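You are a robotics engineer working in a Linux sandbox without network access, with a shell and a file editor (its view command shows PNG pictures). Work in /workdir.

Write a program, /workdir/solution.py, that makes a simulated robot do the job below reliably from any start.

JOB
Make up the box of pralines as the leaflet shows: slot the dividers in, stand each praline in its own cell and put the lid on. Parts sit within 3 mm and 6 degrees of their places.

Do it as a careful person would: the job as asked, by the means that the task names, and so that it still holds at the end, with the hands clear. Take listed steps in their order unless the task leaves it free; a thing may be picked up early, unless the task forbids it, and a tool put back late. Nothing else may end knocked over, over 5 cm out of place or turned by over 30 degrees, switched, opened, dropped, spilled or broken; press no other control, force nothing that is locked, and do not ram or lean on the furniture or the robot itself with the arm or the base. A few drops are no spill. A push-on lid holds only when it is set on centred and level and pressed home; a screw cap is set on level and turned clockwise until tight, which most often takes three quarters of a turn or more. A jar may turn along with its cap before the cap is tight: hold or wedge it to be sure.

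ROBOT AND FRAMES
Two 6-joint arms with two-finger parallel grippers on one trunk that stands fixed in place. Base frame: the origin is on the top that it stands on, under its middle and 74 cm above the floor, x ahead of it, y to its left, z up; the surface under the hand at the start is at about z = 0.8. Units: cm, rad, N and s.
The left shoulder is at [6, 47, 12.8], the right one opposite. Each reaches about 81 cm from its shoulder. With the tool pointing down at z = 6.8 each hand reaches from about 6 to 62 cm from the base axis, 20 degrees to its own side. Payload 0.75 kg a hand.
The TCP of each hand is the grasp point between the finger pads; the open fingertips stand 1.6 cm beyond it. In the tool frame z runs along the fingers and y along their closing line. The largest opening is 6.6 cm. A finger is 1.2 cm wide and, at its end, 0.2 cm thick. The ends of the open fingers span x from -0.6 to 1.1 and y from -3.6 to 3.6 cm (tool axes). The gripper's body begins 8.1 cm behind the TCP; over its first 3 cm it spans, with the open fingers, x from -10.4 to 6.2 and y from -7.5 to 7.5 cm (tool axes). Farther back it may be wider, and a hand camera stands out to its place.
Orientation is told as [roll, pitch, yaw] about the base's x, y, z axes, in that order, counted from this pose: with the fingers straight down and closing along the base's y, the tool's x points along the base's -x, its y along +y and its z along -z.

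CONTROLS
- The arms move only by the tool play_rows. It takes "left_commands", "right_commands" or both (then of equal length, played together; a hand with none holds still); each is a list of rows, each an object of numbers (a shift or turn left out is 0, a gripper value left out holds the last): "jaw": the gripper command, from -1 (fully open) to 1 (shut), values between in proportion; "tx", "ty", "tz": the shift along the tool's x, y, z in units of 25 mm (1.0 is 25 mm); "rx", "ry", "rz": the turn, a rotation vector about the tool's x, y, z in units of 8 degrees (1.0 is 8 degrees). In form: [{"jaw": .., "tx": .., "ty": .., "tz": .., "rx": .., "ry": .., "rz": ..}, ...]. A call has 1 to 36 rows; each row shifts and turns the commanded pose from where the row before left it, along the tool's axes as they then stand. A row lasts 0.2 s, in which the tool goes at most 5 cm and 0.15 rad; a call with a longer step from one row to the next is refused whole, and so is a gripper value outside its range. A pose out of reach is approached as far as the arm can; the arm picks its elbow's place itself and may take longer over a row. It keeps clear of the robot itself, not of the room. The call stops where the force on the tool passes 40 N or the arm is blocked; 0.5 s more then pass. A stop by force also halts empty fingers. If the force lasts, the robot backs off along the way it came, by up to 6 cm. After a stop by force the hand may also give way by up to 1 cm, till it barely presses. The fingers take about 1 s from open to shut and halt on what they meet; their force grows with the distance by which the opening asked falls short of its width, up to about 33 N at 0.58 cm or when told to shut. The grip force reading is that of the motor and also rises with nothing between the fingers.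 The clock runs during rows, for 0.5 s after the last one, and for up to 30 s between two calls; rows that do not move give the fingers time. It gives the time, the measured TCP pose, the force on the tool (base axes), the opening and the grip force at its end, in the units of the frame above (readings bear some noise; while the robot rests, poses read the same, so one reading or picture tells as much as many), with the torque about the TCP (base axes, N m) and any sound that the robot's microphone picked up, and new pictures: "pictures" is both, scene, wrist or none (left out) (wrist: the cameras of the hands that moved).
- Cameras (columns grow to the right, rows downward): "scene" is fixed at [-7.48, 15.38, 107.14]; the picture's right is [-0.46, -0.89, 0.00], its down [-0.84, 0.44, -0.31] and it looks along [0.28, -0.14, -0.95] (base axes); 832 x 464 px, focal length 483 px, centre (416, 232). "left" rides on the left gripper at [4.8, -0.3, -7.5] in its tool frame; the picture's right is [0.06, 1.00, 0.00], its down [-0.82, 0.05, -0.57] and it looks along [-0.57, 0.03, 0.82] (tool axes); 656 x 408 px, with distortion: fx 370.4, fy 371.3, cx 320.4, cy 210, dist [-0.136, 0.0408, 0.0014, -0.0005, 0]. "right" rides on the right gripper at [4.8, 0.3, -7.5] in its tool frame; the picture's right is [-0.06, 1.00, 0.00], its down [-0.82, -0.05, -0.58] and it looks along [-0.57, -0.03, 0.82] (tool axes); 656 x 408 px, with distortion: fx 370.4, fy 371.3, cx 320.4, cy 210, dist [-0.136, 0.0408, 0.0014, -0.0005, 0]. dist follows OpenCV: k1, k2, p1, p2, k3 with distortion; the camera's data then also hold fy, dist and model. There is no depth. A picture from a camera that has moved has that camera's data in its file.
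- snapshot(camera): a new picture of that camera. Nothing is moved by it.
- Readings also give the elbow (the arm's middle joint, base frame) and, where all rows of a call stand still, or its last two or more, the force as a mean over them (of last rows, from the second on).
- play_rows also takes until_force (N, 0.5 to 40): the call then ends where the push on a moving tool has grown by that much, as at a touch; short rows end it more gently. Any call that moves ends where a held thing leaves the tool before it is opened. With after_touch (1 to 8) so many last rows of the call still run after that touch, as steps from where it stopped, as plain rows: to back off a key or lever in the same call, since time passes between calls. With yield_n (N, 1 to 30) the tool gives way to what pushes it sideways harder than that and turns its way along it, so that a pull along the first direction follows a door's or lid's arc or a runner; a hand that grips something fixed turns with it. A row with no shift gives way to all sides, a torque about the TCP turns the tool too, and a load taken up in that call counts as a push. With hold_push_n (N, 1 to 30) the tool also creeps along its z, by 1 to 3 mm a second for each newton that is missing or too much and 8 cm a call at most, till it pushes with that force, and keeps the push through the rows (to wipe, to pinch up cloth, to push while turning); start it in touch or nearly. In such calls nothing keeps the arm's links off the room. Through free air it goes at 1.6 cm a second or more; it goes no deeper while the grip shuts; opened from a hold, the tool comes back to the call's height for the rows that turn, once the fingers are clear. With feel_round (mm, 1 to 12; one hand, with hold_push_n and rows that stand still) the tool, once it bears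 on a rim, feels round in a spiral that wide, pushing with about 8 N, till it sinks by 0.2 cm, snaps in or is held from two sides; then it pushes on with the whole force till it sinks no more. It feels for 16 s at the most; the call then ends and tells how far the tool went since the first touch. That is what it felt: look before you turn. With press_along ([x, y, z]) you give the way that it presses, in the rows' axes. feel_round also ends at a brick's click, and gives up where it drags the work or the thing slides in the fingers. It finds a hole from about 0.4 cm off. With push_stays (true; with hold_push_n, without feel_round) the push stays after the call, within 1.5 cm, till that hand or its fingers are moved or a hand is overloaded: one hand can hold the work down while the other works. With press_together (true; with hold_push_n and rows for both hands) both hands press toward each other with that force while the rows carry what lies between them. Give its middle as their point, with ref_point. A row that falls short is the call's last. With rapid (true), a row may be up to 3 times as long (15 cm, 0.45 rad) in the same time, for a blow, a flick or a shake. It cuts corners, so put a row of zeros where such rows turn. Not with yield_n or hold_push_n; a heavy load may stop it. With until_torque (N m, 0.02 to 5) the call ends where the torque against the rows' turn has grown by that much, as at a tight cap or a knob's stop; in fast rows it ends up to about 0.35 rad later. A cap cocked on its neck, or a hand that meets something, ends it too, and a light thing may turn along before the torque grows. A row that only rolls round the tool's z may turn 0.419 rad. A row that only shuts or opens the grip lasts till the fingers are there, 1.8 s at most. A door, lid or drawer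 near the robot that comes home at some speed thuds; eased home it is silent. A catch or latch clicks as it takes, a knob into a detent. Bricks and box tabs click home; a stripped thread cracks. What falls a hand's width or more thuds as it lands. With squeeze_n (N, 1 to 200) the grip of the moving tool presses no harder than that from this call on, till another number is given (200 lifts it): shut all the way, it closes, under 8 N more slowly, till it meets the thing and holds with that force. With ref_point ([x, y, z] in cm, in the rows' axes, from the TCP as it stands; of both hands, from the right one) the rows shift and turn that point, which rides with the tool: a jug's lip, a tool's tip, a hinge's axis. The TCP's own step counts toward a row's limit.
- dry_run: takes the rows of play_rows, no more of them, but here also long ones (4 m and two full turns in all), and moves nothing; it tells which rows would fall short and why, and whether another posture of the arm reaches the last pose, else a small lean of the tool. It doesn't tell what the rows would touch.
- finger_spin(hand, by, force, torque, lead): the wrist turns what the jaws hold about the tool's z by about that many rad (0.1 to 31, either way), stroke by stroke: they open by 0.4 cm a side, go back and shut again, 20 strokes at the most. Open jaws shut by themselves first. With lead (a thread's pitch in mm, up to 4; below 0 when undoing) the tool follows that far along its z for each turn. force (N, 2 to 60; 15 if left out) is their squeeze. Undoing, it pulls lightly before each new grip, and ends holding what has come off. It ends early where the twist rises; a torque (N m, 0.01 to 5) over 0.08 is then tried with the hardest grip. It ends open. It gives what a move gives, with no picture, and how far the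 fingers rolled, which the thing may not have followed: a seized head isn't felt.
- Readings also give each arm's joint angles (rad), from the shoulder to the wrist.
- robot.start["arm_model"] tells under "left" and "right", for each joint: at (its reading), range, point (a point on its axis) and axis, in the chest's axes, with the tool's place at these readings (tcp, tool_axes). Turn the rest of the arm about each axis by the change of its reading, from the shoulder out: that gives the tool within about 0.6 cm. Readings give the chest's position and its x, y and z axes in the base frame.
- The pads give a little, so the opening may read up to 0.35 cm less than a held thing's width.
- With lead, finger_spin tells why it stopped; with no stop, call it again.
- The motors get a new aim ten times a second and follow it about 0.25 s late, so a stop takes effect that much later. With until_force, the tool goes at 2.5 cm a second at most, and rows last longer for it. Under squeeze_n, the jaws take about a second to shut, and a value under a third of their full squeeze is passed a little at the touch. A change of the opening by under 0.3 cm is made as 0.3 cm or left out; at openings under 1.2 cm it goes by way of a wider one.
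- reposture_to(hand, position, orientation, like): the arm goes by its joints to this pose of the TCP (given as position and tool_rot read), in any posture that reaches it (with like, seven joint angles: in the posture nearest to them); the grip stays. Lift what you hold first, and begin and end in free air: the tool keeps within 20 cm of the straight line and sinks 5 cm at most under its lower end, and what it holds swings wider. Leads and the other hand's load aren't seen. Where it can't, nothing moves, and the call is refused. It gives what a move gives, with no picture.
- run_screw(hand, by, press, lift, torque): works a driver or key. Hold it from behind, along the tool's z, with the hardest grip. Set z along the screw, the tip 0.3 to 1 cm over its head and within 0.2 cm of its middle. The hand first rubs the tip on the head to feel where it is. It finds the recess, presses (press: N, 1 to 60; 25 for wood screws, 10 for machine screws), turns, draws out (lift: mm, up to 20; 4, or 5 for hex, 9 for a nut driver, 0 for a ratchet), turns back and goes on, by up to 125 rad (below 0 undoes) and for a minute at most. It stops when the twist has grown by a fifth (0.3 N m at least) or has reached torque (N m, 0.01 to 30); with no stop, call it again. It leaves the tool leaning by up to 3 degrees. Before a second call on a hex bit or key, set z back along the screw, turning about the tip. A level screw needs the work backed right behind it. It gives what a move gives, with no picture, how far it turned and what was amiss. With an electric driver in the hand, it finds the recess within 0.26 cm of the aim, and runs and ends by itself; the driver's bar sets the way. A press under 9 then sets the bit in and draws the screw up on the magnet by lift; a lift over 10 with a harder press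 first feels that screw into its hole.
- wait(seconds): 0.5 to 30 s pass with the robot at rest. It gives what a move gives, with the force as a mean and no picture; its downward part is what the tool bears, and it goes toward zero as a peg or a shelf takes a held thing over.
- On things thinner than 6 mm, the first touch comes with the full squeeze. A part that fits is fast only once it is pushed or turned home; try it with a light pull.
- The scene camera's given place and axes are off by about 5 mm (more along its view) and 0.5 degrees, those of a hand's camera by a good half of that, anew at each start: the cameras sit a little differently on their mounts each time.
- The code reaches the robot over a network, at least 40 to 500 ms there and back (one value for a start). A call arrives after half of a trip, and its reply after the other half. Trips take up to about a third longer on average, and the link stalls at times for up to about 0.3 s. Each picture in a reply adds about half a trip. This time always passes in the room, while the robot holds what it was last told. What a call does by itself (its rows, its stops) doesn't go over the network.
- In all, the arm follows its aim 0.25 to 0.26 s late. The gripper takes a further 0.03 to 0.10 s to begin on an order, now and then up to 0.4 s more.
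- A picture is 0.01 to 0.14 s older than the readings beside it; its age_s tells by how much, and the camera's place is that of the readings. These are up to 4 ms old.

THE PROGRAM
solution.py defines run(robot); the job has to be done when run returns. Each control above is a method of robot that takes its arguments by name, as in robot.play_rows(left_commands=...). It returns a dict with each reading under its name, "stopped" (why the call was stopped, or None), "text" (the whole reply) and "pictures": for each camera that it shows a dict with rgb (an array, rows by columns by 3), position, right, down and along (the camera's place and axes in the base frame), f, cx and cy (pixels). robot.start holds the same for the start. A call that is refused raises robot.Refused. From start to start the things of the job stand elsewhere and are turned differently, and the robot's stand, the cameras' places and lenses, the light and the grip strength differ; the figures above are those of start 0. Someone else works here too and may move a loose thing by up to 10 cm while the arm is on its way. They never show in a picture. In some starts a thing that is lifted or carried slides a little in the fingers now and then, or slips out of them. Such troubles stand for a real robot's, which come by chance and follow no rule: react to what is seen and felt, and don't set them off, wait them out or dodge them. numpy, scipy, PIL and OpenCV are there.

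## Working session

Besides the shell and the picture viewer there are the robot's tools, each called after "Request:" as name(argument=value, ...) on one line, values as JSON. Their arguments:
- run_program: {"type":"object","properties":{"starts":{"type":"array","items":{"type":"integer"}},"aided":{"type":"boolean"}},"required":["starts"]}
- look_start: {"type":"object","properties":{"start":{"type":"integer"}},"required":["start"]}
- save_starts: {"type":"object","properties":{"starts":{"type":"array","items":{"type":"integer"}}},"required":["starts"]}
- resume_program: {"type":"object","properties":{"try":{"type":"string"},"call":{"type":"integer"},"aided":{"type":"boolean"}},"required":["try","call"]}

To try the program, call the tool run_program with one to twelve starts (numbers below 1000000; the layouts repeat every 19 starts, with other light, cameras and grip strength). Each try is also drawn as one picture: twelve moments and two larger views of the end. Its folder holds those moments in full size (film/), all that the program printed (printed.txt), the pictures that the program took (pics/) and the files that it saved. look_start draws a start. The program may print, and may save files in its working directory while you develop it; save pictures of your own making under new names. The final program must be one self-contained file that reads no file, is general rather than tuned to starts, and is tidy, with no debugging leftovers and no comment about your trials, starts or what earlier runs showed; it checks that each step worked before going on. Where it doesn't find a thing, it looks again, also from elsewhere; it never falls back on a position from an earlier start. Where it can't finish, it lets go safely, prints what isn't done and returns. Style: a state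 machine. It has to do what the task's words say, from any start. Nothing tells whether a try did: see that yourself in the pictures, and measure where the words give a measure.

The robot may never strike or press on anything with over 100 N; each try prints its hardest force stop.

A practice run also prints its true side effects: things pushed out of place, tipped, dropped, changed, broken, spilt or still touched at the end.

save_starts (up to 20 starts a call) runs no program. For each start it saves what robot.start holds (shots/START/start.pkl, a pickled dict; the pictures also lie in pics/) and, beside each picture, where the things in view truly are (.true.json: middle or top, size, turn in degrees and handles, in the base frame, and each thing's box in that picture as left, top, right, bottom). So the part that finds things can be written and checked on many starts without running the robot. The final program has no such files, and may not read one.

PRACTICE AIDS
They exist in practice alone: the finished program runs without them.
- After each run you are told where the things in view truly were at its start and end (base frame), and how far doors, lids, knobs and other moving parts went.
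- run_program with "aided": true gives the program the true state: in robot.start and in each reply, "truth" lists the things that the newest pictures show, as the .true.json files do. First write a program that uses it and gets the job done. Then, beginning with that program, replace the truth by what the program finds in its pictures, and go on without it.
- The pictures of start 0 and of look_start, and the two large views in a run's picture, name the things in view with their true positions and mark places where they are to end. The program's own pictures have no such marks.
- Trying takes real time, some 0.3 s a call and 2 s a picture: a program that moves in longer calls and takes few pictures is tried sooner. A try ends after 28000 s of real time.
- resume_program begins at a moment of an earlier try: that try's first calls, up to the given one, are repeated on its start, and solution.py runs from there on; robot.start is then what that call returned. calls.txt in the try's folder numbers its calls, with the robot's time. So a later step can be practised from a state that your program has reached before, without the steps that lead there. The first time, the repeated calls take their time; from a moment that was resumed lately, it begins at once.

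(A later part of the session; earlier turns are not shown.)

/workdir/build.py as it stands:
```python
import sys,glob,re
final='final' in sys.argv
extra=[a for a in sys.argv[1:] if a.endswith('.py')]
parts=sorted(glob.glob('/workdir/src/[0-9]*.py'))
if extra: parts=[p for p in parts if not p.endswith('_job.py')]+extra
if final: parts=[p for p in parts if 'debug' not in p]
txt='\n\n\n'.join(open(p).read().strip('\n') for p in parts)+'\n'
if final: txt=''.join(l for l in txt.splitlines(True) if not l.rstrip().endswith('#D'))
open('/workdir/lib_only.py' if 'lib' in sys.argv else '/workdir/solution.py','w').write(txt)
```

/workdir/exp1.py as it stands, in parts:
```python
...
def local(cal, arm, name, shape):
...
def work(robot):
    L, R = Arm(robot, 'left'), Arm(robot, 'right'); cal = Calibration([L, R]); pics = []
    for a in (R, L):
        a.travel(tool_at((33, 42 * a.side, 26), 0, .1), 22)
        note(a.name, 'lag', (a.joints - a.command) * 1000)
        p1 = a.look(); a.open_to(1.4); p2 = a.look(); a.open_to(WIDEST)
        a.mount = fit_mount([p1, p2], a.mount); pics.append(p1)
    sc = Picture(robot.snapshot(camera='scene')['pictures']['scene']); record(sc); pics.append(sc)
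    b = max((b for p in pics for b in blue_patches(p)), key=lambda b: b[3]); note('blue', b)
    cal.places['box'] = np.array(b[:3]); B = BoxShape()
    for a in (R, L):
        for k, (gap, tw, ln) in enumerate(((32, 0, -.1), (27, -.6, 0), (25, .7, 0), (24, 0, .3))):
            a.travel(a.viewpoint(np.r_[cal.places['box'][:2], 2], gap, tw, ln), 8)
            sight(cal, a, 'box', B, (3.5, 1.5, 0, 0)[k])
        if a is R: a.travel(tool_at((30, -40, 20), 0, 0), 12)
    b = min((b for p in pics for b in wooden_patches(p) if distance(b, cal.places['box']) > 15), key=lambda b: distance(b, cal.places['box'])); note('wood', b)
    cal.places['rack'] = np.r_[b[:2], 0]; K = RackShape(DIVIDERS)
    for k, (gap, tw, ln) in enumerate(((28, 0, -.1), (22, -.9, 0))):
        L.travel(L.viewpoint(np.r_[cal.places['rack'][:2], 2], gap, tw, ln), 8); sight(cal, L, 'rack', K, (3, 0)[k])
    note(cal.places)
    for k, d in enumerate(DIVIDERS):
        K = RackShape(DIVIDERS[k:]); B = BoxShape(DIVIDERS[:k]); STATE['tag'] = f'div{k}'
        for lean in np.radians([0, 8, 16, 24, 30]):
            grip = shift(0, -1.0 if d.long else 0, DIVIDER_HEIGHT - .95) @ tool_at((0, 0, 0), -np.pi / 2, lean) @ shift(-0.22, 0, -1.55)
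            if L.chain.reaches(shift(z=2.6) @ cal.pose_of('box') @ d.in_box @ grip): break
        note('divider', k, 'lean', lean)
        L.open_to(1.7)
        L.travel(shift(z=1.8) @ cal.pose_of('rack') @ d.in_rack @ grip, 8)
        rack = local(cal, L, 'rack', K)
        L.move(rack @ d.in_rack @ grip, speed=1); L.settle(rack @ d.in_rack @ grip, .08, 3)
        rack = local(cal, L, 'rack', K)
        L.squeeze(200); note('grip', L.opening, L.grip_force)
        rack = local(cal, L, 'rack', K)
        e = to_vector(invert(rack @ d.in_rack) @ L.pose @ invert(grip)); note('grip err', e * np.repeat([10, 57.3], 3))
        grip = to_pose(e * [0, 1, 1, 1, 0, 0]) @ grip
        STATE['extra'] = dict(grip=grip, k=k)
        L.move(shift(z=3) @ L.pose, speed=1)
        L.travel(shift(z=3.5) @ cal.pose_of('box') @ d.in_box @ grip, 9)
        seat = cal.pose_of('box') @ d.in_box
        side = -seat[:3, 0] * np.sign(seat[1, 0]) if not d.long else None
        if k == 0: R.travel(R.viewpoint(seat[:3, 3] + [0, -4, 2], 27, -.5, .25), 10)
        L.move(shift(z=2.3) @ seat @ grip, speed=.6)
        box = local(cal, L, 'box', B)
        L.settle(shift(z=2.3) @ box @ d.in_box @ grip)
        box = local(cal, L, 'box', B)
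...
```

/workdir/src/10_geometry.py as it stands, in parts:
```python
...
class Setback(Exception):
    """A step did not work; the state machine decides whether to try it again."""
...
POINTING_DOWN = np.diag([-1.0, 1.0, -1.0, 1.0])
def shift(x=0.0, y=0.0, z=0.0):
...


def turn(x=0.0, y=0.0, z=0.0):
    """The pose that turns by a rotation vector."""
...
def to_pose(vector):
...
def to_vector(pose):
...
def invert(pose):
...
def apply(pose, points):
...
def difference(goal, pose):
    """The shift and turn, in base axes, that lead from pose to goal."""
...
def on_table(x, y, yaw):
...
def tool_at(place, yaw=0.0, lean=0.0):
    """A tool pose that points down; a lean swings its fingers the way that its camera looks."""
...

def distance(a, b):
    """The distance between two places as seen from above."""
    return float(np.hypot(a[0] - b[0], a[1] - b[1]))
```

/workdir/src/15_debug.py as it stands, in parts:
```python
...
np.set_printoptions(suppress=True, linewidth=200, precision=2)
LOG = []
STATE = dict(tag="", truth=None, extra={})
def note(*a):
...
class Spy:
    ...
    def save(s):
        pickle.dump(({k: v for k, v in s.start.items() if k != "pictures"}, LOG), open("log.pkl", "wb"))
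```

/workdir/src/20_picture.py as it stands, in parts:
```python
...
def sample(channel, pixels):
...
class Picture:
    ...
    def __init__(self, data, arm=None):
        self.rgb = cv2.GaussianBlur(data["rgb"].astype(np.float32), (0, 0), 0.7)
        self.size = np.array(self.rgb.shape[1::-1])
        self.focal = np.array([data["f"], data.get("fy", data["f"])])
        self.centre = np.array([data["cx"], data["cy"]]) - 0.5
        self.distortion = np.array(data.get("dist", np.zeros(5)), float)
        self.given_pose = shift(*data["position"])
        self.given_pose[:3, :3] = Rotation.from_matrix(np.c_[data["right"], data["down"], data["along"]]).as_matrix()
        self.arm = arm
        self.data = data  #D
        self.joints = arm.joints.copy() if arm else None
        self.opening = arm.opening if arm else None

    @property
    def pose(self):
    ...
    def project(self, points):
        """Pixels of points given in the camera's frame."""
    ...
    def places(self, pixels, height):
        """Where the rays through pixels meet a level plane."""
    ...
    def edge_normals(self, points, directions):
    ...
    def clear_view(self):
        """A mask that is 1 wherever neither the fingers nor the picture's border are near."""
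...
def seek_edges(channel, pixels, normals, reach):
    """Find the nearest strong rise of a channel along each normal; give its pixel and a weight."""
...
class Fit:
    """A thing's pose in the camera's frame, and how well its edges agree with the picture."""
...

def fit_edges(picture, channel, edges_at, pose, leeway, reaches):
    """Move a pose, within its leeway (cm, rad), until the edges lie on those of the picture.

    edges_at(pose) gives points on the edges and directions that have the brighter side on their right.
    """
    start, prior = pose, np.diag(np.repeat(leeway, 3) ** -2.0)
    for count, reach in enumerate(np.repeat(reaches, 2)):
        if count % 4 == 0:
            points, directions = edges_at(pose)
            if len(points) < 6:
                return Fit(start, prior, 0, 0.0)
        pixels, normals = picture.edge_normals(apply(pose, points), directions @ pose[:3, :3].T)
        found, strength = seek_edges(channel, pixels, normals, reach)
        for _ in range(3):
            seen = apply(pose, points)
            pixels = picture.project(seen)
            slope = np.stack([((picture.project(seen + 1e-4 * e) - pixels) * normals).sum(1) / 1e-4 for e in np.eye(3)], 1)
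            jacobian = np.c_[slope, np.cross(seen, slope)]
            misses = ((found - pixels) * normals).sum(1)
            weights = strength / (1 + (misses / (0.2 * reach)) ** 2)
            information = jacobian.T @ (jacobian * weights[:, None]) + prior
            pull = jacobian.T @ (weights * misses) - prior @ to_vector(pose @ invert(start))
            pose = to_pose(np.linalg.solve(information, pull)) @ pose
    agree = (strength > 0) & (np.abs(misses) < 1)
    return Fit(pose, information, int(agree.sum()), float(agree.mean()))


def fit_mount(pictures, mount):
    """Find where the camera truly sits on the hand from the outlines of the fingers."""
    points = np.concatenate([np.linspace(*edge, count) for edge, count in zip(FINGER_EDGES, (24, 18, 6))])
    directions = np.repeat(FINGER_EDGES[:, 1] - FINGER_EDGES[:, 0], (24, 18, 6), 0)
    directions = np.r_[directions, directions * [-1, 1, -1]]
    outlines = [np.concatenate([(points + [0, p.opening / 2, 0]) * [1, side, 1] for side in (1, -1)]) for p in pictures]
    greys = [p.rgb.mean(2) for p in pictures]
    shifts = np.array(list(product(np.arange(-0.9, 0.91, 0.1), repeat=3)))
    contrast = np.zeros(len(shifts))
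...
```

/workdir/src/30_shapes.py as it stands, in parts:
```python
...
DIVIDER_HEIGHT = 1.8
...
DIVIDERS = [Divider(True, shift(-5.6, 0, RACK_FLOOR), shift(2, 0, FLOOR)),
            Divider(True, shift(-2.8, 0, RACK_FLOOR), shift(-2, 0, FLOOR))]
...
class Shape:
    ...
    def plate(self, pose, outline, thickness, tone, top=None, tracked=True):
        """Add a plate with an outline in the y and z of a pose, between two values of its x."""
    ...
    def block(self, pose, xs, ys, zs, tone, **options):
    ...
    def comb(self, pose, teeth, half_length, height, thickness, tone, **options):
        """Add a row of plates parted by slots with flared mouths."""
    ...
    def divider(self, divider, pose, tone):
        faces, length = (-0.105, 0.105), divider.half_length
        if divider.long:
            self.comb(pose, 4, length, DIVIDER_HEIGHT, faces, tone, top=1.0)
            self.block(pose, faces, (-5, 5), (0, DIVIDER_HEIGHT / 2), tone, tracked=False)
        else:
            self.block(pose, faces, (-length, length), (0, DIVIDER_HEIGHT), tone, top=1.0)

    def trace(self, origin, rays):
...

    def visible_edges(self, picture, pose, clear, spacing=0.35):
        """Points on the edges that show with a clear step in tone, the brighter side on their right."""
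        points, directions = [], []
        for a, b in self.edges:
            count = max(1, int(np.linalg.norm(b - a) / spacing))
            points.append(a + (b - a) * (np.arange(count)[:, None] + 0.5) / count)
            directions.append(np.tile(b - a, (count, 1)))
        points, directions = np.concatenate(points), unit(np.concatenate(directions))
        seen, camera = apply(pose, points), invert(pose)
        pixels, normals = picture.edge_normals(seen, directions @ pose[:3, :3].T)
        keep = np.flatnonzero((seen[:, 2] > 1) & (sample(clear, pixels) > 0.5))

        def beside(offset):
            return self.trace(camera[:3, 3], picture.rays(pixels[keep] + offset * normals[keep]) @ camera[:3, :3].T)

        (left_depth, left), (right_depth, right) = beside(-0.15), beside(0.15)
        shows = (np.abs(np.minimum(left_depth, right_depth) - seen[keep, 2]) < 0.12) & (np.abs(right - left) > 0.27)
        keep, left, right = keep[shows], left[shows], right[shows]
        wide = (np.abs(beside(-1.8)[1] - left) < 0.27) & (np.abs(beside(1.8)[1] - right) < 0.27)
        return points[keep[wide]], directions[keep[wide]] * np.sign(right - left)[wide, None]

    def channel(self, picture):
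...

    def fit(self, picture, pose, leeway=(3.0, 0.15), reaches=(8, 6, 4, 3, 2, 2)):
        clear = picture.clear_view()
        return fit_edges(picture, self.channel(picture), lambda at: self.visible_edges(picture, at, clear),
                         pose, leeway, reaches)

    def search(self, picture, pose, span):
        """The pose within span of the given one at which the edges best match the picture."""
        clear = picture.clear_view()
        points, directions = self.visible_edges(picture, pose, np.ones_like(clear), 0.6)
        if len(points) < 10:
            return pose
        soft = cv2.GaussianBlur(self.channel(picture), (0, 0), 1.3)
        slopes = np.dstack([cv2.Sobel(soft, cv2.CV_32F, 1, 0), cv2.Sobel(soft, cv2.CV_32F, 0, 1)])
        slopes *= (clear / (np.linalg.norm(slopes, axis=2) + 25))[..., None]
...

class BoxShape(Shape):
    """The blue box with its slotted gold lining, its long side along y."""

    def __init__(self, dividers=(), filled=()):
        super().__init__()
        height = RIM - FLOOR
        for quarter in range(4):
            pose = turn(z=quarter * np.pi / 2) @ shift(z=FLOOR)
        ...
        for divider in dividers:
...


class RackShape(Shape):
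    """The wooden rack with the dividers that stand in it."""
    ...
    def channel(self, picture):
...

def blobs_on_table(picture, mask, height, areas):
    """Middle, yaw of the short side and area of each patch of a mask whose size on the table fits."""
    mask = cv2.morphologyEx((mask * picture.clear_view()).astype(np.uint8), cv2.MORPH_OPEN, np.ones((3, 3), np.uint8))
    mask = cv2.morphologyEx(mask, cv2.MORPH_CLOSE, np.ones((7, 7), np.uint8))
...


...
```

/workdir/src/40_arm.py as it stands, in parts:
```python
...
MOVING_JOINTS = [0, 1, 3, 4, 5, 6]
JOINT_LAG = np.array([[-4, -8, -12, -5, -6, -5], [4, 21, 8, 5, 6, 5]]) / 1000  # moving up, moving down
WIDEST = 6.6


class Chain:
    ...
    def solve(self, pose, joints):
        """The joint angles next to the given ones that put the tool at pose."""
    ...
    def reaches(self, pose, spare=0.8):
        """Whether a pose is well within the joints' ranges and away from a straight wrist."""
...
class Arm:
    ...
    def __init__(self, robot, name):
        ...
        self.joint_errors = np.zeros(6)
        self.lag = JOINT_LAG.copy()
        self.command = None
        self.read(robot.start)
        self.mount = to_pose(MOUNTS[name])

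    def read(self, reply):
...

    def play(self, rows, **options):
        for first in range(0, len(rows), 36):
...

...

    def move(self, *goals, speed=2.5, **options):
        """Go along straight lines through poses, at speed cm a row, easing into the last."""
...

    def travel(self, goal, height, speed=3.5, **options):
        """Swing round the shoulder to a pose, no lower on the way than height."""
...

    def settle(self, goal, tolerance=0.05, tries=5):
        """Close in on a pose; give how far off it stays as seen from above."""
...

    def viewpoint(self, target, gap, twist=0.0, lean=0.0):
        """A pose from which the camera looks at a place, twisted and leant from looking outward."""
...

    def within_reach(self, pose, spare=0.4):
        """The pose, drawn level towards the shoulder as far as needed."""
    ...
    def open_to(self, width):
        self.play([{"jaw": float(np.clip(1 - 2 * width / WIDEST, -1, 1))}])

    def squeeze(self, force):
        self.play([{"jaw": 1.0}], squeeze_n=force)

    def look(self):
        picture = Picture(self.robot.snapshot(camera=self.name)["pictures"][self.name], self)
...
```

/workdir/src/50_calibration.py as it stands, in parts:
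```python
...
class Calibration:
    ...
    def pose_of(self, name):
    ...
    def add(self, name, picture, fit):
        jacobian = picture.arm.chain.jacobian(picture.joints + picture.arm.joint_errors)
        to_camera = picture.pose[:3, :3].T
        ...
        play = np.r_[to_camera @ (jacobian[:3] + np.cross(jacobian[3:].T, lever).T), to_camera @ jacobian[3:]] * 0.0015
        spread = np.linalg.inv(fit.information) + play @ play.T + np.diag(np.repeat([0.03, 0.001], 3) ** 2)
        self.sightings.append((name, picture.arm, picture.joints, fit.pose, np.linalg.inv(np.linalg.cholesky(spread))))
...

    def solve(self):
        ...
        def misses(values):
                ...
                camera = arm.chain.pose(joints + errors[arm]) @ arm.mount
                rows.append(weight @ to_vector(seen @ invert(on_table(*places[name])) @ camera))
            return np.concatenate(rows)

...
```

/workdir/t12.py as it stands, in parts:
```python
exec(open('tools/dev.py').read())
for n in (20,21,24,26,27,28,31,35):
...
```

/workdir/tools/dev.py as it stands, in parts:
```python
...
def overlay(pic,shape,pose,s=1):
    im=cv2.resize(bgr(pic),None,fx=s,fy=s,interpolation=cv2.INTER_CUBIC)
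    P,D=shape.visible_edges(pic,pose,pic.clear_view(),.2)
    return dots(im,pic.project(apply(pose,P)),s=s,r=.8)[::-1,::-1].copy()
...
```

View /workdir/v/a.png

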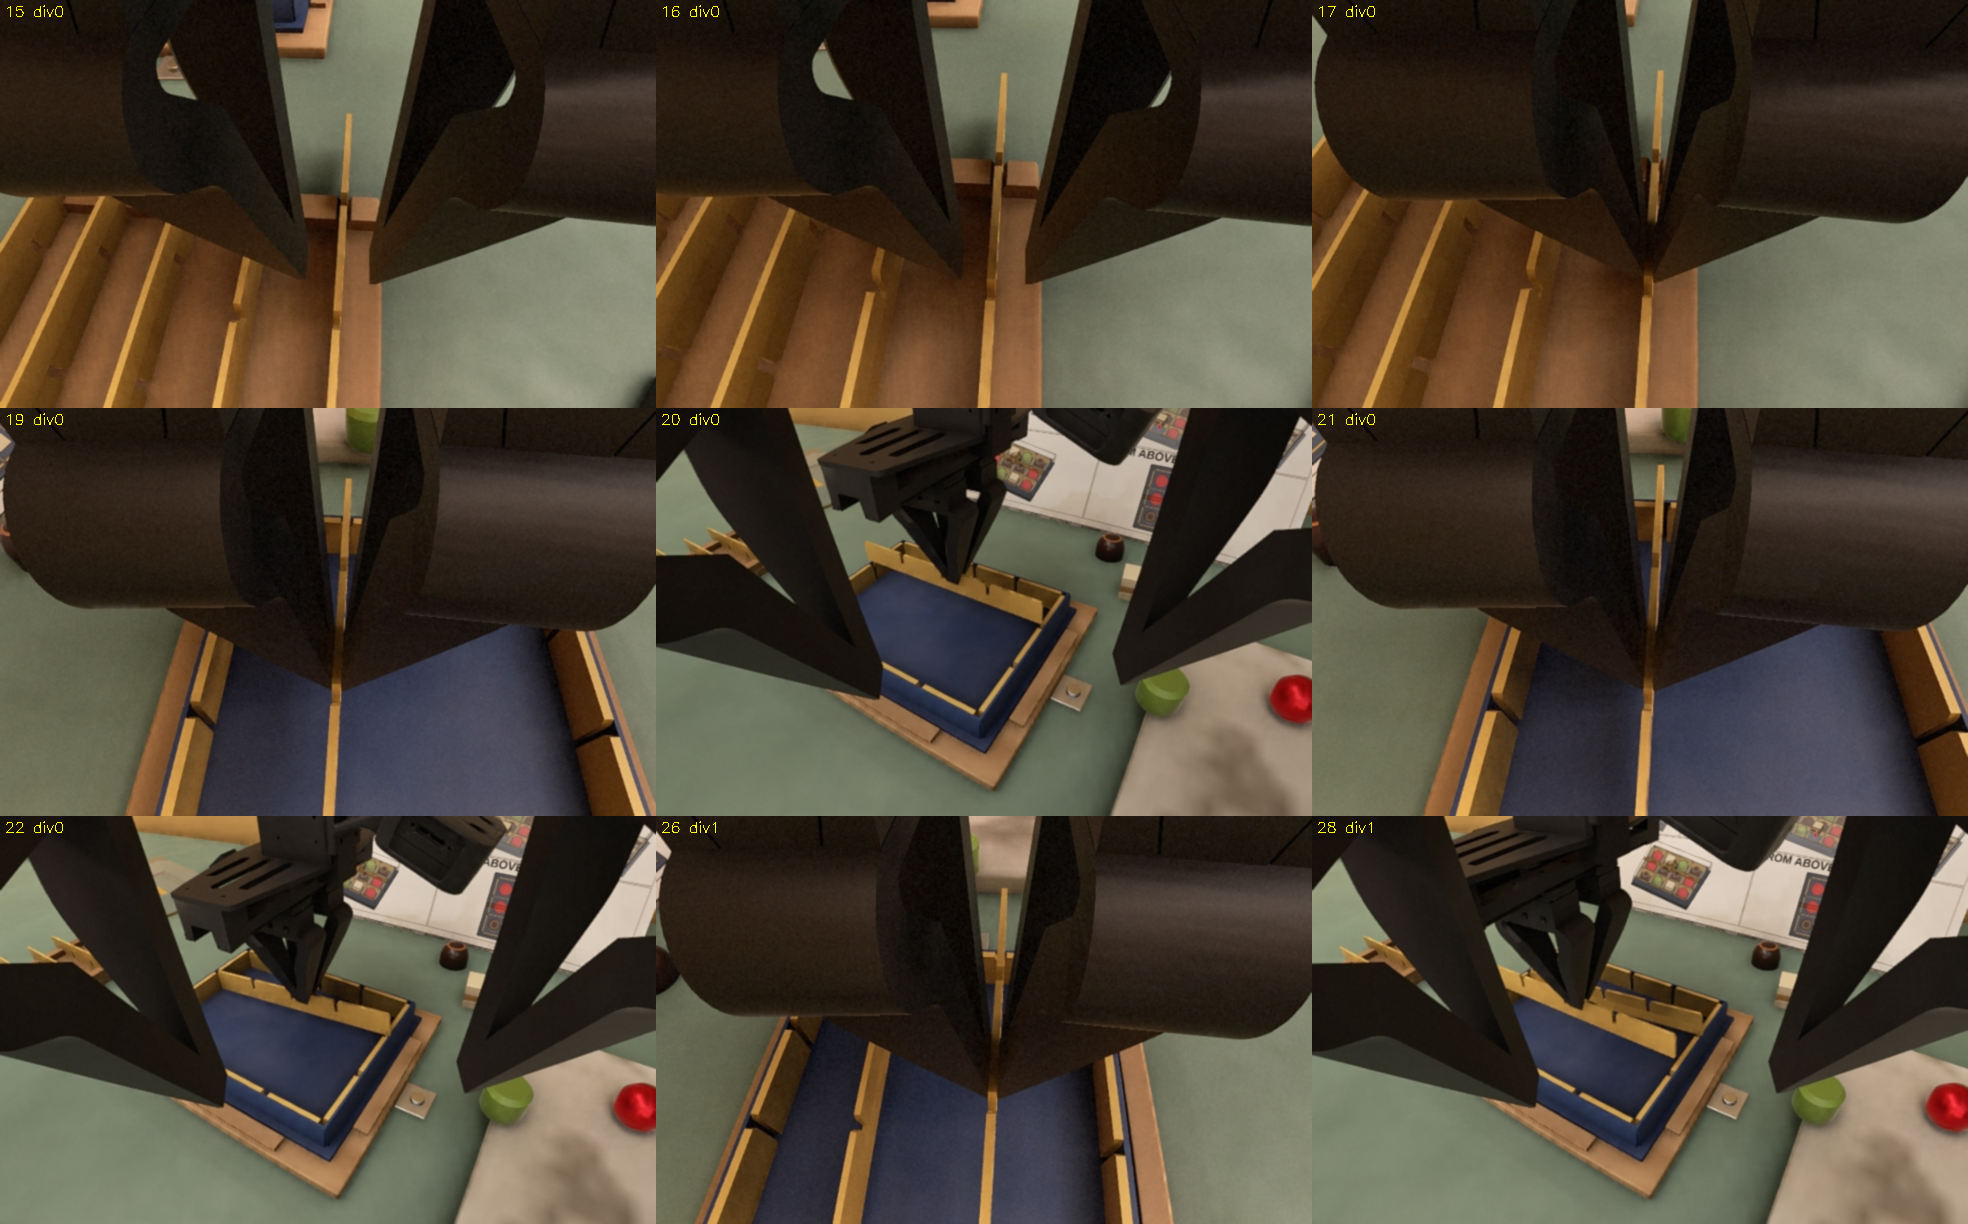

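```bash
cd /workdir; python3 - <<'E'
p='src/20_picture.py';s=open(p).read()
a=s.index('def fit_edges(');b=s.index('def fit_mount(')
s=s[:a]+'''def match_edges(picture, channel, edges, pose, slides, turns):
    """The pose, among slides and turns in the thing's own frame, at which its edges best match the picture."""
    points, directions = edges
    if len(points) < 6:
        return pose
    soft = cv2.GaussianBlur(channel, (0, 0), 1.2)
    slopes = np.dstack([cv2.Sobel(soft, cv2.CV_32F, 1, 0), cv2.Sobel(soft, cv2.CV_32F, 0, 1)])
    slopes *= (picture.clear_view() / (np.linalg.norm(slopes, axis=2) + 25))[..., None]
    slides, trials = slides @ pose[:3, :3].T, []
    for trial in (pose @ turned for turned in turns):
        seen = apply(trial, points)
        normals = picture.edge_normals(seen, directions @ trial[:3, :3].T)[1]
        pixels = np.clip(picture.project((seen + slides[:, None]).astype(np.float32)).round().astype(int), 0, picture.size - 1)
        match = (slopes[pixels[..., 1], pixels[..., 0]] * normals).sum((1, 2))
        trials.append((match.max(), shift(*slides[match.argmax()]) @ trial))
    return max(trials, key=lambda trial: trial[0])[1]


def fit_edges(picture, channel, edges_at, pose, leeway, reaches):
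    """Move a pose, within its leeway along and about its own axes, until the edges lie on the picture's.

    edges_at(pose) gives points on the edges and directions that have the brighter side on their right.
    """
    start, prior = pose, np.diag(np.asarray(leeway, float) ** -2)
    for count, reach in enumerate(np.repeat(reaches, 2)):
        if count % 4 == 0:
            points, directions = edges_at(pose)
            if len(points) < 6:
                return Fit(start, prior, 0, 0.0)
        pixels, normals = picture.edge_normals(apply(pose, points), directions @ pose[:3, :3].T)
        found, strength = seek_edges(channel, pixels, normals, reach)
        for _ in range(3):
            seen = apply(pose, points)
            pixels = picture.project(seen)
            slope = 1e4 * ((picture.project(seen + 1e-4 * pose[:3, :3].T[:, None]) - pixels) * normals).sum(2).T
            jacobian = np.c_[slope, np.cross(points, slope)]
            misses = ((found - pixels) * normals).sum(1)
            weights = strength / (1 + (misses / (0.2 * reach)) ** 2)
            information = jacobian.T @ (jacobian * weights[:, None]) + prior
            pull = jacobian.T @ (weights * misses) - prior @ to_vector(invert(start) @ pose)
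            pose = pose @ to_pose(np.linalg.solve(information, pull))
    agree = (strength > 0) & (np.abs(misses) < 1)
    return Fit(pose, information, int(agree.sum()), float(agree.mean()))


'''+s[b:]
s=s.replace('''        self.opening = arm.opening if arm else None
''','''        self.opening = arm.opening if arm else None
        self.clear = self.clear_view()
''')
s=s.replace("slopes *= (picture.clear_view() /","slopes *= (picture.clear /")
open(p,'w').write(s)

p='src/10_geometry.py';s=open(p).read()
s=s.replace('''def distance(a, b):''','''def lattice(*spans):
    """All points of a grid about the origin, from a half width and a step for each axis."""
    return np.array(list(product(*(step * np.arange(-round(half / step), round(half / step) + 1) for half, step in spans))))


def distance(a, b):''')
open(p,'w').write(s)

p='src/30_shapes.py';s=open(p).read()
s=s.replace('''            self.block(pose, faces, (-length, length), (0, DIVIDER_HEIGHT), tone, top=1.0)
''','''            self.comb(pose @ shift(z=DIVIDER_HEIGHT) @ turn(y=np.pi), 3, length, DIVIDER_HEIGHT, faces, tone, top=1.0)
            self.block(pose, faces, (-3, 3), (DIVIDER_HEIGHT / 2, DIVIDER_HEIGHT), tone, top=1.0, tracked=False)
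''')
s=s.replace('def visible_edges(self, picture, pose, clear, spacing=0.35):','def visible_edges(self, picture, pose, spacing=0.35):').replace('sample(clear, pixels)','sample(picture.clear, pixels)').replace('mask * picture.clear_view()','mask * picture.clear')
a=s.index('    def fit(self');b=s.index('class BoxShape')
s=s[:a]+'''    def fit(self, picture, pose, leeway=(3.0, 0.15), reaches=(8, 6, 4, 3, 2, 2)):
        return fit_edges(picture, self.channel(picture), lambda at: self.visible_edges(picture, at),
                         pose, np.repeat(leeway, 3), reaches)

    def search(self, picture, pose, span):
        """The pose within span of the given one at which the edges best match the picture."""
        step = 2.5 * pose[2, 3] / picture.focal[0]
        turns = [shift(z=rise) @ turn(z=yaw) for rise, yaw in lattice((0.4 * span, 0.2 * span), (0.016 * span,) * 2)]
        return match_edges(picture, self.channel(picture), self.visible_edges(picture, pose, 0.6), pose,
                           lattice((span, step), (span, step), (0, 1)), turns)


'''+s[b:]
s=s.replace('''class BoxShape(Shape):
    """The blue box with its slotted gold lining, its long side along y."""
''','''class BoxShape(Shape):
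    """The blue box with its slotted gold lining, its long side along y."""
    backdrop = 0.4
''')
s=s.replace('''def blobs_on_table(''','''def fit_divider(picture, box, placed, divider, pose, tool=None, span=1.0):
    """Fit a divider in its own plane; the box is given in the camera's frame and all else in the box's."""
    def edges_at(seen):
        there, scene = invert(box) @ seen, BoxShape(placed)
        scene.edges = []
        scene.divider(divider, there, 0.8)
        if tool is not None:
            scene.plate(tool, [(-2.4, -3), (2.4, -3), (0.4, 1.7), (-0.4, 1.7)], (-0.9, 1.2), np.nan, tracked=False)
        points, directions = scene.visible_edges(picture, box, 0.15)
        return apply(invert(there), points), directions @ there[:3, :3]

    red, seen = picture.rgb[..., 0], box @ pose
    seen = match_edges(picture, red, edges_at(seen), seen, lattice((0, 1), (span, 0.1), (span, 0.1)),
                       [turn(x=pitch) for pitch, in lattice((0.2 * span, 0.02))])
    fit = fit_edges(picture, red, edges_at, seen, (0.03, 1, 1, 0.2, 0.01, 0.003), (4, 3, 2, 2))
    fit.pose = invert(box) @ fit.pose
    return fit


def blobs_on_table(''')
open(p,'w').write(s)

p='src/50_calibration.py';s=open(p).read()
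a=s.index('        jacobian = picture.arm');b=s.index('        spread =')
s=s[:a]+'''        chain, joints, thing = picture.arm.chain, picture.joints + picture.arm.joint_errors, self.pose_of(name)
        slides, turns = chain.jacobian(joints).reshape(2, 3, 6)
        slides = slides + np.cross(turns.T, thing[:3, 3] - chain.pose(joints)[:3, 3]).T
        play = 0.0015 * np.r_[thing[:3, :3].T @ slides, thing[:3, :3].T @ turns]
'''+s[b:]
s=s.replace("to_vector(seen @ invert(on_table(*places[name])) @ camera)","to_vector(invert(camera @ seen) @ on_table(*places[name]))")
open(p,'w').write(s)

p='src/40_arm.py';s=open(p).read()
s=s.replace('JOINT_LAG = np.array([[-4, -8, -12, -5, -6, -5], [4, 21, 8, 5, 6, 5]]) / 1000  # moving up, moving down','FRICTION = np.array([2.7, 11, 5, 3, 3, 2.5]) / 1000  # how far each joint trails its command\nSAG = np.array([0, 15, 5, 0, 0, 0]) / 1000  # how far its load draws it off')
s=s.replace("        self.lag = JOINT_LAG.copy()\n","        self.sag = SAG.copy()\n")
a=s.index('    def play(self');b=s.index('    def move(self')
s=s[:a]+'''    def take(self, reply):
        self.read(reply)
        if reply["stopped"]:
            self.command = None
            raise Setback(f"the {self.name} arm was stopped: {reply['stopped']}")

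    def play(self, rows, **options):
        for first in range(0, len(rows), 36):
            self.take(self.robot.play_rows(**{f"{self.name}_commands": rows[first:first + 36]}, **options))

    def anchor(self, command):
        """Command joint angles close to the present ones outright, which clears what rows have added up."""
        pose = self.chain.pose(command)
        self.command = command
        self.take(self.robot.reposture_to(
            hand=self.name, position=pose[:3, 3].tolist(), like=np.insert(command, 2, 0.0).tolist(),
            orientation=Rotation.from_matrix((pose @ POINTING_DOWN)[:3, :3]).as_euler("xyz").tolist()))

    def relax(self):
        self.anchor(self.joints - self.sag)

    def joints_for(self, pose):
        """The readings at which the tool is truly at a pose."""
        return self.chain.solve(pose, self.joints + self.joint_errors) - self.joint_errors

    def follow(self, path, free=True):
        """Go through joint angles, aiming past each by the lag; in free air, learn the lag."""
        if self.command is None:
            self.relax()
        rows, last, ways = [], self.joints, np.zeros(6)
        for joints in path:
            moving = np.abs(joints - last) > 0.0015
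            ways = np.where(moving, np.sign(joints - last), ways)
            last = np.where(moving, joints, last)
            command = np.where(ways != 0, joints - self.sag + ways * FRICTION, self.command)
            step = to_vector(invert(self.chain.pose(self.command)) @ self.chain.pose(command))
            rows.append(dict(zip(("tx", "ty", "tz", "rx", "ry", "rz"), (step / ROW_UNITS).tolist())))
            self.command = command
        self.play(rows + [{}])
        if free:
            LAGS.append((self.name, self.joints.copy(), ways, self.joints - self.command, len(rows)))  #D
            self.sag = np.clip(self.sag + 0.7 * np.abs(ways) * (self.joints - path[-1]), SAG - 0.02, SAG + 0.02)

'''+s[b:]
s=s.replace('WIDEST = 6.6','WIDEST = 6.6\nROW_UNITS = np.repeat([2.5, np.radians(8)], 3)')
a=s.index('    def settle(');b=s.index('    def viewpoint(')
s=s[:a]+'''    def approach(self, goal, tolerance=0.06, tries=5):
        """Come down on a pose, again and again in the same way, until the tool is close enough to it."""
        target = self.joints_for(goal)
        run_up = self.joints_for(self.within_reach(shift(z=1.0) @ goal)) - target
        run_up = np.where(run_up < 0, -1, 1) * np.maximum(np.abs(run_up), 0.008)
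        for _ in range(tries):
            self.anchor(target + run_up - self.sag + np.sign(run_up) * FRICTION)
            self.follow([target + share * run_up for share in (0.7, 0.45, 0.2, 0)])
            error = difference(goal, self.pose)
            note("  approach", error * np.repeat([10, 57.3], 3), (self.joints - target) * 1000)  #D
            if np.abs(error * [1, 1, 0.5, 5, 5, 10]).max() < tolerance:
                break

'''+s[b:]
s=s.replace('''-1, 1))}])
''','''-1, 1))}])
        self.command = None
''').replace('''squeeze_n=force)
''','''squeeze_n=force)
        self.command = None
''')
open(p,'w').write(s)
p='src/15_debug.py';s=open(p).read()
s=s.replace('LOG = []','LOG = []\nLAGS = []').replace('open("log.pkl", "wb"))','open("log.pkl", "wb")); pickle.dump(LAGS, open("lags.pkl", "wb"))')
s+='''def mm(v): return np.asarray(v) * np.repeat([10, 57.3], 3)
'''
open(p,'w').write(s)
p='tools/dev.py';s=open(p).read()
s=s.replace('pose,pic.clear_view(),.2','pose,.2');open(p,'w').write(s)

s=open('exp1.py').read()
s=s[:s.index('    for k, d in enumerate(DIVIDERS)')].replace("        if a is R: a.travel(tool_at((30, -40, 20), 0, 0), 12)\n","        if a is R: a.travel(tool_at((28, -40, 18), 0, 0), 12)\n")+'''    R.travel(R.viewpoint(np.r_[cal.places['box'][:2], 2.5], 29, -.35, .25), 10)
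    for k, d in enumerate(DIVIDERS):
        K = RackShape(DIVIDERS[k:]); B = BoxShape(DIVIDERS[:k]); STATE['tag'] = f'div{k}'
        for lean in np.radians([0, 8, 16, 24, 30]):
            grip = shift(0, -1.0 if d.long else 0, DIVIDER_HEIGHT - .95) @ tool_at((0, 0, 0), -np.pi / 2, lean) @ shift(-0.22, 0, -1.55)
            if L.chain.reaches(shift(z=4) @ cal.pose_of('box') @ d.in_box @ grip): break
        note('divider', k, 'lean', lean)
        L.open_to(1.8)
        L.travel(shift(z=1.6) @ cal.pose_of('rack') @ d.in_rack @ grip, 8)
        rack = local(cal, L, 'rack', K)
        L.approach(rack @ d.in_rack @ grip, .1, 3)
        L.squeeze(200); note('grip', L.opening, L.grip_force)
        e = to_vector(invert(rack @ d.in_rack) @ L.pose @ invert(grip)); note('grip err', mm(e))
        grip = to_pose(e * [0, 1, 1, 1, 0, 0]) @ grip
        L.move(shift(z=3) @ L.pose, speed=1, free=False)
        tilt = .43 / d.half_length
        def at(along, height, pitch): return d.in_box @ shift(0, along, height) @ turn(x=pitch)
        hover = at(.09, 1.78 + .43 + .45, tilt)
        L.travel(shift(z=1.2) @ cal.pose_of('box') @ hover @ grip, 9)
        box = local(cal, L, 'box', B)
        def watch(tag):
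            p = R.look(); f = B.fit(p, invert(p.pose) @ cal.pose_of('box'), (.2, .008), (6, 4, 3, 2)); tool = invert(box) @ L.pose
            g = fit_divider(p, f.pose, DIVIDERS[:k], d, tool @ invert(grip), tool)
            LOG[-1]['extra'] = dict(box=f.pose, div=g.pose, k=k, tool=tool)
            note(tag, p.index, 'box', f.share, f.agreeing, 'div', g.share, g.agreeing, 'slip', mm(to_vector(grip @ invert(tool) @ g.pose)), 'at', mm(to_vector(invert(d.in_box) @ g.pose)))
            return invert(g.pose) @ tool
        def rep(t, want): note(t, mm(to_vector(invert(box @ want) @ L.pose @ invert(grip))), L.reply['left_wrist_force'])
        L.approach(box @ hover @ grip, .15, 2)
        box = local(cal, L, 'box', B)
        seen = watch('watch')
        grip = to_pose(to_vector(seen @ invert(grip)) * [0, 1, 1, 1, 0, 0]) @ grip
        L.approach(box @ hover @ grip)
        rep('HOVER', hover)
        for t, w in (('P1', at(.09, 1.7, tilt)), ('P2', at(-.22, 1.55, tilt)), ('P3', at(-.2, .7, 0)), ('P4', at(0, -.2, 0))):
            L.move(box @ w @ grip, speed=.25, free=False); rep(t, w)
        watch('seated')
        L.open_to(1.3); L.move(shift(z=4) @ L.pose, speed=1, free=False)
    L.open_to(WIDEST); L.travel(L.viewpoint(np.r_[cal.places['box'][:2], 2], 25, 0, 0), 8); L.look()
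'''
s=s.replace("a.travel(tool_at((33, 42 * a.side, 26), 0, .1), 22)","a.travel(tool_at((33, 42 * a.side, 26), 0, .1), 22)")
open('exp1.py','w').write(s)
E
python3 t12.py | grep 20: | head -3; python3 build.py exp1.py
```

```text
  20:0.98/351/11.9 14:0.92/221/2.2 18:0.93/249/2.0 [ 0.66 -0.7  -0.  ] 9:0.94/409/11.5 [ 0.64 -0.62 -0.  ] 10:0.95/237/1.4 11:0.88/212/0.2 12:0.88/329/0.8
  20:0.97/372/9.8 14:0.96/239/1.7 18:0.92/251/1.2 [ 0.11 -0.46  0.01] 9:0.92/411/11.7 [ 0.03 -0.39  0.01] 10:0.89/221/0.8 11:0.90/196/0.6 12:0.87/320/0.9
  20:0.90/248/12.7 14:0.93/325/1.2 18:0.91/240/0.6 [-0.57 -0.18 -0.01] 9:0.93/438/11.7 [-0.55 -0.18 -0.01] 10:0.90/220/1.2 11:0.90/221/1.3 12:0.90/358/1.3
```

Request:
run_program(starts=[2])

```text
start 2: the program crashed; ended at 119 s after 74 calls; force stops 0; side effects: praline long1 is still touched; picture: runs/009_start2/film.png
truly, at the start (base frame, cm): long divider middle [20.9, 36.0, 1.7], turned -90.0 degrees; long divider middle [23.7, 36.0, 1.7], turned -90.0 degrees; short divider middle [26.5, 36.0, 1.7], turned -90.0 degrees; short divider middle [29.3, 36.0, 1.7], turned -90.0 degrees; short divider middle [32.1, 36.0, 1.7], turned -90.0 degrees; dark praline middle [49.1, 1.4, 1.2], turned -140.0 degrees; dark praline middle [42.7, -35.0, 1.2], turned 162.0 degrees; dark praline middle [43.4, -9.4, 1.2], turned 29.0 degrees; dark praline middle [35.5, -26.6, 2.6], turned 141.0 degrees; cherry praline middle [35.4, -14.7, 2.7], turned 142.0 degrees; cherry praline middle [19.2, -9.7, 1.3], turned -171.0 degrees; cherry praline middle [12.3, -5.3, 1.3], turned 55.0 degrees; cherry praline middle [12.5, -17.6, 1.3], turned -17.0 degrees; pistachio praline middle [32.0, -6.8, 2.6], turned 147.0 degrees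; pistachio praline middle [18.9, -21.5, 1.2], turned 102.0 degrees; layered praline middle [43.9, -2.4, 1.2], turned 8.0 degrees
truly, at the end (base frame, cm): long divider middle [33.0, 9.9, 2.1], turned -90.0 degrees; long divider middle [28.5, 11.1, 5.6], turned -90.0 degrees; short divider middle [26.5, 36.0, 1.7], turned -90.0 degrees; short divider middle [29.3, 36.0, 1.7], turned -90.0 degrees; short divider middle [32.1, 36.0, 1.7], turned -90.0 degrees; dark praline middle [49.1, 1.4, 1.2], turned -140.0 degrees; dark praline middle [42.7, -35.0, 1.2], turned 162.0 degrees; dark praline middle [43.4, -9.4, 1.2], turned 29.0 degrees; dark praline middle [35.5, -26.6, 2.6], turned 141.0 degrees; cherry praline middle [35.4, -14.7, 2.7], turned 142.0 degrees; cherry praline middle [19.2, -9.7, 1.3], turned -171.0 degrees; cherry praline middle [12.3, -5.3, 1.3], turned 55.0 degrees; cherry praline middle [12.5, -17.6, 1.3], turned -17.0 degrees; pistachio praline middle [32.0, -6.8, 2.6], turned 147.0 degrees; pistachio praline middle [18.9, -21.5, 1.2], turned 102.0 degrees; layered praline middle [43.9, -2.4, 1.2], turned 8.0 degrees
1 -0.35 -1.4   2.57  3.53]
local box 17 0.93 80 [-0.3   1.65  0.27 -0.17  0.03 -0.05]
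watch 18 box 0.68 121 div 0.99 133 slip [ 0.08  0.39  0.34 -0.1   0.15 -0.07] at [-0.17  1.31 27.43  2.98  0.16  0.04]
  approach [-0.21 -0.01 -0.86  0.28  0.    0.22] [-1.44 -3.46  2.6   2.55 -3.42 -6.05]
HOVER [ 0.26 -0.06  0.8  -0.28 -0.01 -0.22] [1.4, -1.7, 4.8]
P1 [ 0.57  1.88 -0.59  0.31 -0.05  0.51] [1.2, -2.6, 3.9]
P2 [-0.14  0.89 -1.58  0.18  0.02 -0.05] [-7.1, 12.8, -0.7]
P3 [0.82 0.56 3.67 0.17 0.1  0.17] [4.9, -7.2, 3.2]
P4 [ 0.48 -0.57  1.32 -0.02  0.16  0.28] [-0.8, 1.5, 6.7]
seated 19 box 0.72 128 div 0.97 69 slip [ 0.    1.66 -0.19 -0.03  0.02  0.  ] at [ 0.47  1.09 -0.86 -0.05  0.18  0.28]
divider 1 lean 0.0
local rack 20 0.99 130 [ 0.55 -1.78  0.32 -0.1   0.12 -0.21]
  approach [-0.86  0.18  0.67 -0.08 -0.07 -0.08] [-1.26  5.93 -2.68 -0.66 -1.48  0.61]
grip 0.1 32.8
grip err [ 0.37  0.43 -1.15  0.33  0.01  0.14]
local box 21 0.95 124 [-0.33  2.2   0.84 -0.07  0.32 -0.13]
calls 73 clock 118.5
Traceback (most recent call last):
  File "solution.py", line 798, in run
    try: work(robot)
         ~~~~^^^^^^^
  File "solution.py", line 847, in work
    L.approach(box @ hover @ grip, .15, 2)
    ~~~~~~~~~~^^^^^^^^^^^^^^^^^^^^^^^^^^^^
  File "solution.py", line 699, in approach
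    self.anchor(target + run_up - self.sag + np.sign(run_up) * FRICTION)
    ~~~~~~~~~~~^^^^^^^^^^^^^^^^^^^^^^^^^^^^^^^^^^^^^^^^^^^^^^^^^^^^^^^^^
  File "solution.py", line 639, in anchor
    self.take(self.robot.reposture_to(
              ~~~~~~~~~~~~~~~~~~~~~~~^
  File "solution.py", line 118, in call
    r = getattr(s.robot, name)(**k); s.calls += 1
Refused: it found no way there; nothing moved
```

```bash
cd /workdir; grep -A100 'divider 0' runs/009_start2/printed.txt | cut -c1-170
```

```text
divider 0 lean 0.0
local rack 15 0.9 112 [ 0.43 -2.02  0.68 -0.17  0.07 -0.22]
  approach [-0.53 -0.4   0.34  0.08 -0.02  0.18] [-4.74  1.09  0.58  1.72 -2.43 -8.99]
grip 0.1 32.7
grip err [ 0.41  0.79 -0.82  0.04  0.12 -0.17]
local box 16 0.87 77 [-0.65  1.71  0.17 -0.12 -0.   -0.06]
  approach [ 0.57 -0.05 -0.36 -0.12  0.02 -0.09] [ 1.54 -0.51 -0.35 -1.4   2.57  3.53]
local box 17 0.93 80 [-0.3   1.65  0.27 -0.17  0.03 -0.05]
watch 18 box 0.68 121 div 0.99 133 slip [ 0.08  0.39  0.34 -0.1   0.15 -0.07] at [-0.17  1.31 27.43  2.98  0.16  0.04]
  approach [-0.21 -0.01 -0.86  0.28  0.    0.22] [-1.44 -3.46  2.6   2.55 -3.42 -6.05]
HOVER [ 0.26 -0.06  0.8  -0.28 -0.01 -0.22] [1.4, -1.7, 4.8]
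P1 [ 0.57  1.88 -0.59  0.31 -0.05  0.51] [1.2, -2.6, 3.9]
P2 [-0.14  0.89 -1.58  0.18  0.02 -0.05] [-7.1, 12.8, -0.7]
P3 [0.82 0.56 3.67 0.17 0.1  0.17] [4.9, -7.2, 3.2]
P4 [ 0.48 -0.57  1.32 -0.02  0.16  0.28] [-0.8, 1.5, 6.7]
seated 19 box 0.72 128 div 0.97 69 slip [ 0.    1.66 -0.19 -0.03  0.02  0.  ] at [ 0.47  1.09 -0.86 -0.05  0.18  0.28]
divider 1 lean 0.0
local rack 20 0.99 130 [ 0.55 -1.78  0.32 -0.1   0.12 -0.21]
  approach [-0.86  0.18  0.67 -0.08 -0.07 -0.08] [-1.26  5.93 -2.68 -0.66 -1.48  0.61]
grip 0.1 32.8
grip err [ 0.37  0.43 -1.15  0.33  0.01  0.14]
local box 21 0.95 124 [-0.33  2.2   0.84 -0.07  0.32 -0.13]
calls 73 clock 118.5
Traceback (most recent call last):
  File "solution.py", line 798, in run
    try: work(robot)
         ~~~~^^^^^^^
  File "solution.py", line 847, in work
    L.approach(box @ hover @ grip, .15, 2)
    ~~~~~~~~~~^^^^^^^^^^^^^^^^^^^^^^^^^^^^
  File "solution.py", line 699, in approach
    self.anchor(target + run_up - self.sag + np.sign(run_up) * FRICTION)
    ~~~~~~~~~~~^^^^^^^^^^^^^^^^^^^^^^^^^^^^^^^^^^^^^^^^^^^^^^^^^^^^^^^^^
  File "solution.py", line 639, in anchor
    self.take(self.robot.reposture_to(
              ~~~~~~~~~~~~~~~~~~~~~~~^
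  File "solution.py", line 118, in call
    r = getattr(s.robot, name)(**k); s.calls += 1
Refused: it found no way there; nothing moved
```

```bash
cd /workdir; python3 - <<'E'
p='src/40_arm.py';s=open(p).read()
a=s.index('    def take(self');b=s.index('    def move(self')
s=s[:a]+'''    def play(self, rows, **options):
        for first in range(0, len(rows), 36):
            reply = self.robot.play_rows(**{f"{self.name}_commands": rows[first:first + 36]}, **options)
            self.read(reply)
            if reply["stopped"]:
                self.command = self.joints
                raise Setback(f"the {self.name} arm was stopped: {reply['stopped']}")

    def joints_for(self, pose):
        """The readings at which the tool is truly at a pose."""
        return self.chain.solve(pose, self.joints + self.joint_errors) - self.joint_errors

    def command_for(self, joints, ways):
        """The command under which the joints, moving in the given ways, come to these angles."""
        load = np.hypot(*(apply(self.chain.pose(joints), self.chain.wrist) - self.chain.shoulder)[:2]) / 42
        return joints - SAG * [0, load, 1, 1, 1, 1] + ways * FRICTION * [1, load, 1, 1, 1, 1]

    def follow(self, path, free=True):
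        """Go through joint angles; in free air, correct the belief about the command by where the arm ends."""
        rows, last, ways = [], self.joints, np.zeros(6)
        for joints in path:
            moving = np.abs(joints - last) > 0.0015
            ways = np.where(moving, np.sign(joints - last), ways)
            last = np.where(moving, joints, last)
            command = np.where(ways != 0, self.command_for(joints, ways), self.command)
            step = to_vector(invert(self.chain.pose(self.command)) @ self.chain.pose(command)) / ROW_UNITS
            pieces = int(max(np.linalg.norm(step[:3]) / 1.9, np.linalg.norm(step[3:]) / 1.0)) + 1
            rows += [dict(zip(("tx", "ty", "tz", "rx", "ry", "rz"), (step / pieces).tolist()))] * pieces
            self.command = command
        self.play(rows + [{}])
        if free:
            LAGS.append((self.name, self.joints.copy(), ways, self.joints - path[-1], len(rows), STATE["tag"]))  #D
            self.command = np.clip(self.command + 0.7 * np.abs(ways) * (self.joints - path[-1]),
                                   self.command_for(self.joints, -1.5), self.command_for(self.joints, 1.5))

'''+s[b:]
s=s.replace('''        self.sag = SAG.copy()
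        self.command = None
        self.read(robot.start)
''','''        self.read(robot.start)
        self.command = self.joints
''').replace('''))}])
        self.command = None
''','''))}])
''').replace('''squeeze_n=force)
        self.command = None
''','''squeeze_n=force)
''')
s=s.replace('''            self.anchor(target + run_up - self.sag + np.sign(run_up) * FRICTION)
            self.follow([target + share * run_up for share in (0.7, 0.45, 0.2, 0)])
''','''            self.follow([target + share * run_up for share in (1, 1, 1, 0.7, 0.45, 0.2, 0)])
''')
open(p,'w').write(s)
s=open('exp1.py').read()
s=s.replace("at(-.22, 1.55, tilt)","at(-.16, 1.55, tilt)").replace("at(-.2, .7, 0)","at(-.14, .7, 0)").replace("L.move(shift(z=4) @ L.pose, speed=1, free=False)","L.move(shift(z=4) @ L.pose, speed=1)").replace("L.move(shift(z=3) @ L.pose, speed=1, free=False)","L.move(shift(z=3) @ L.pose, speed=1)")
open('exp1.py','w').write(s)
E
python3 build.py exp1.py; python3 -c "
import pickle,numpy as np
np.set_printoptions(suppress=True,linewidth=200,precision=2)
for n,q,w,l,k in pickle.load(open('runs/009_start2/lags.pkl','rb')): print(n[0],q[1:3],w.astype(int),(l*1e3).round(0),k)"
```

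```text
r [-0.35  1.82] [-1 -1  1 -1 -1 -1] [-6. 14.  3.  2. -1. -6.] 14
l [-0.35  1.82] [-1 -1  1 -1  1 -1] [ 6. 14.  1. -3. -1.  4.] 15
r [0.66 0.65] [ 1  1 -1  1  1 -1] [-5.  4. 16.  1. -5. -1.] 19
r [0.73 0.69] [ 1  1  1 -1 -1  1] [-2. 12.  2.  0. -0.  1.] 10
r [0.77 0.65] [-1  1 -1  1 -1 -1] [ 3.  8.  9. -5.  0.  3.] 18
r [0.34 1.56] [ 1 -1  1 -1 -1  1] [-1. 34. -1.  3.  6. -8.] 11
r [-0.43  2.15] [-1 -1  1  1  1  1] [ 8. 15.  2. -2. -1.  7.] 18
l [-0.04  1.66] [ 1  1 -1  1  1 -1] [-3.  4. 12. -2. -2.  3.] 16
l [-0.07  1.84] [-1 -1  1 -1 -1 -1] [ 2. 18.  2. -2.  3.  3.] 11
l [0.04 1.78] [ 1  1 -1  1 -1  1] [-1.  1. 15. -3.  3. -4.] 19
l [-0.23  2.24] [-1 -1  1 -1 -1 -1] [-1. 13.  5. -0.  1.  2.] 12
l [-0.7   2.28] [-1 -1 -1  1  1  1] [-15.   8.  15.   2.  -6. -18.] 11
l [-0.5   2.39] [-1  1  1 -1 -1 -1] [-0.  4. -1.  0.  3.  4.] 15
r [0.29 1.48] [ 1  1 -1 -1 -1  1] [ 1.  6. 12.  3.  4.  5.] 19
l [-0.33  2.56] [ 1  1  1  1 -1  1] [ 4. -3.  2. -6.  7.  9.] 12
l [-0.28  2.59] [-1  1  1 -1 -1  1] [ 1. -2.  2.  2.  3. -4.] 4
l [0.5 1.4] [ 1  1  1 -1 -1  1] [-5. 10.  3.  2. -2. -5.] 14
l [0.51 1.41] [-1  1  1 -1 -1  1] [ 3.  6.  3.  0.  2. -0.] 4
l [0.51 1.41] [-1  1  1 -1 -1  1] [ 1.  2.  5.  3. -2. -8.] 4
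l [-0.26  2.48] [-1  1  1  1 -1 -1] [ 2. -4. -3. -4. 10.  2.] 13
l [-0.21  2.52] [-1  1  1 -1 -1  1] [ 0.  4. -3.  1.  5. -3.] 4
l [0.42 1.55] [ 1  1  1 -1 -1  1] [-6. -9. 36.  3. -4. -5.] 12
```

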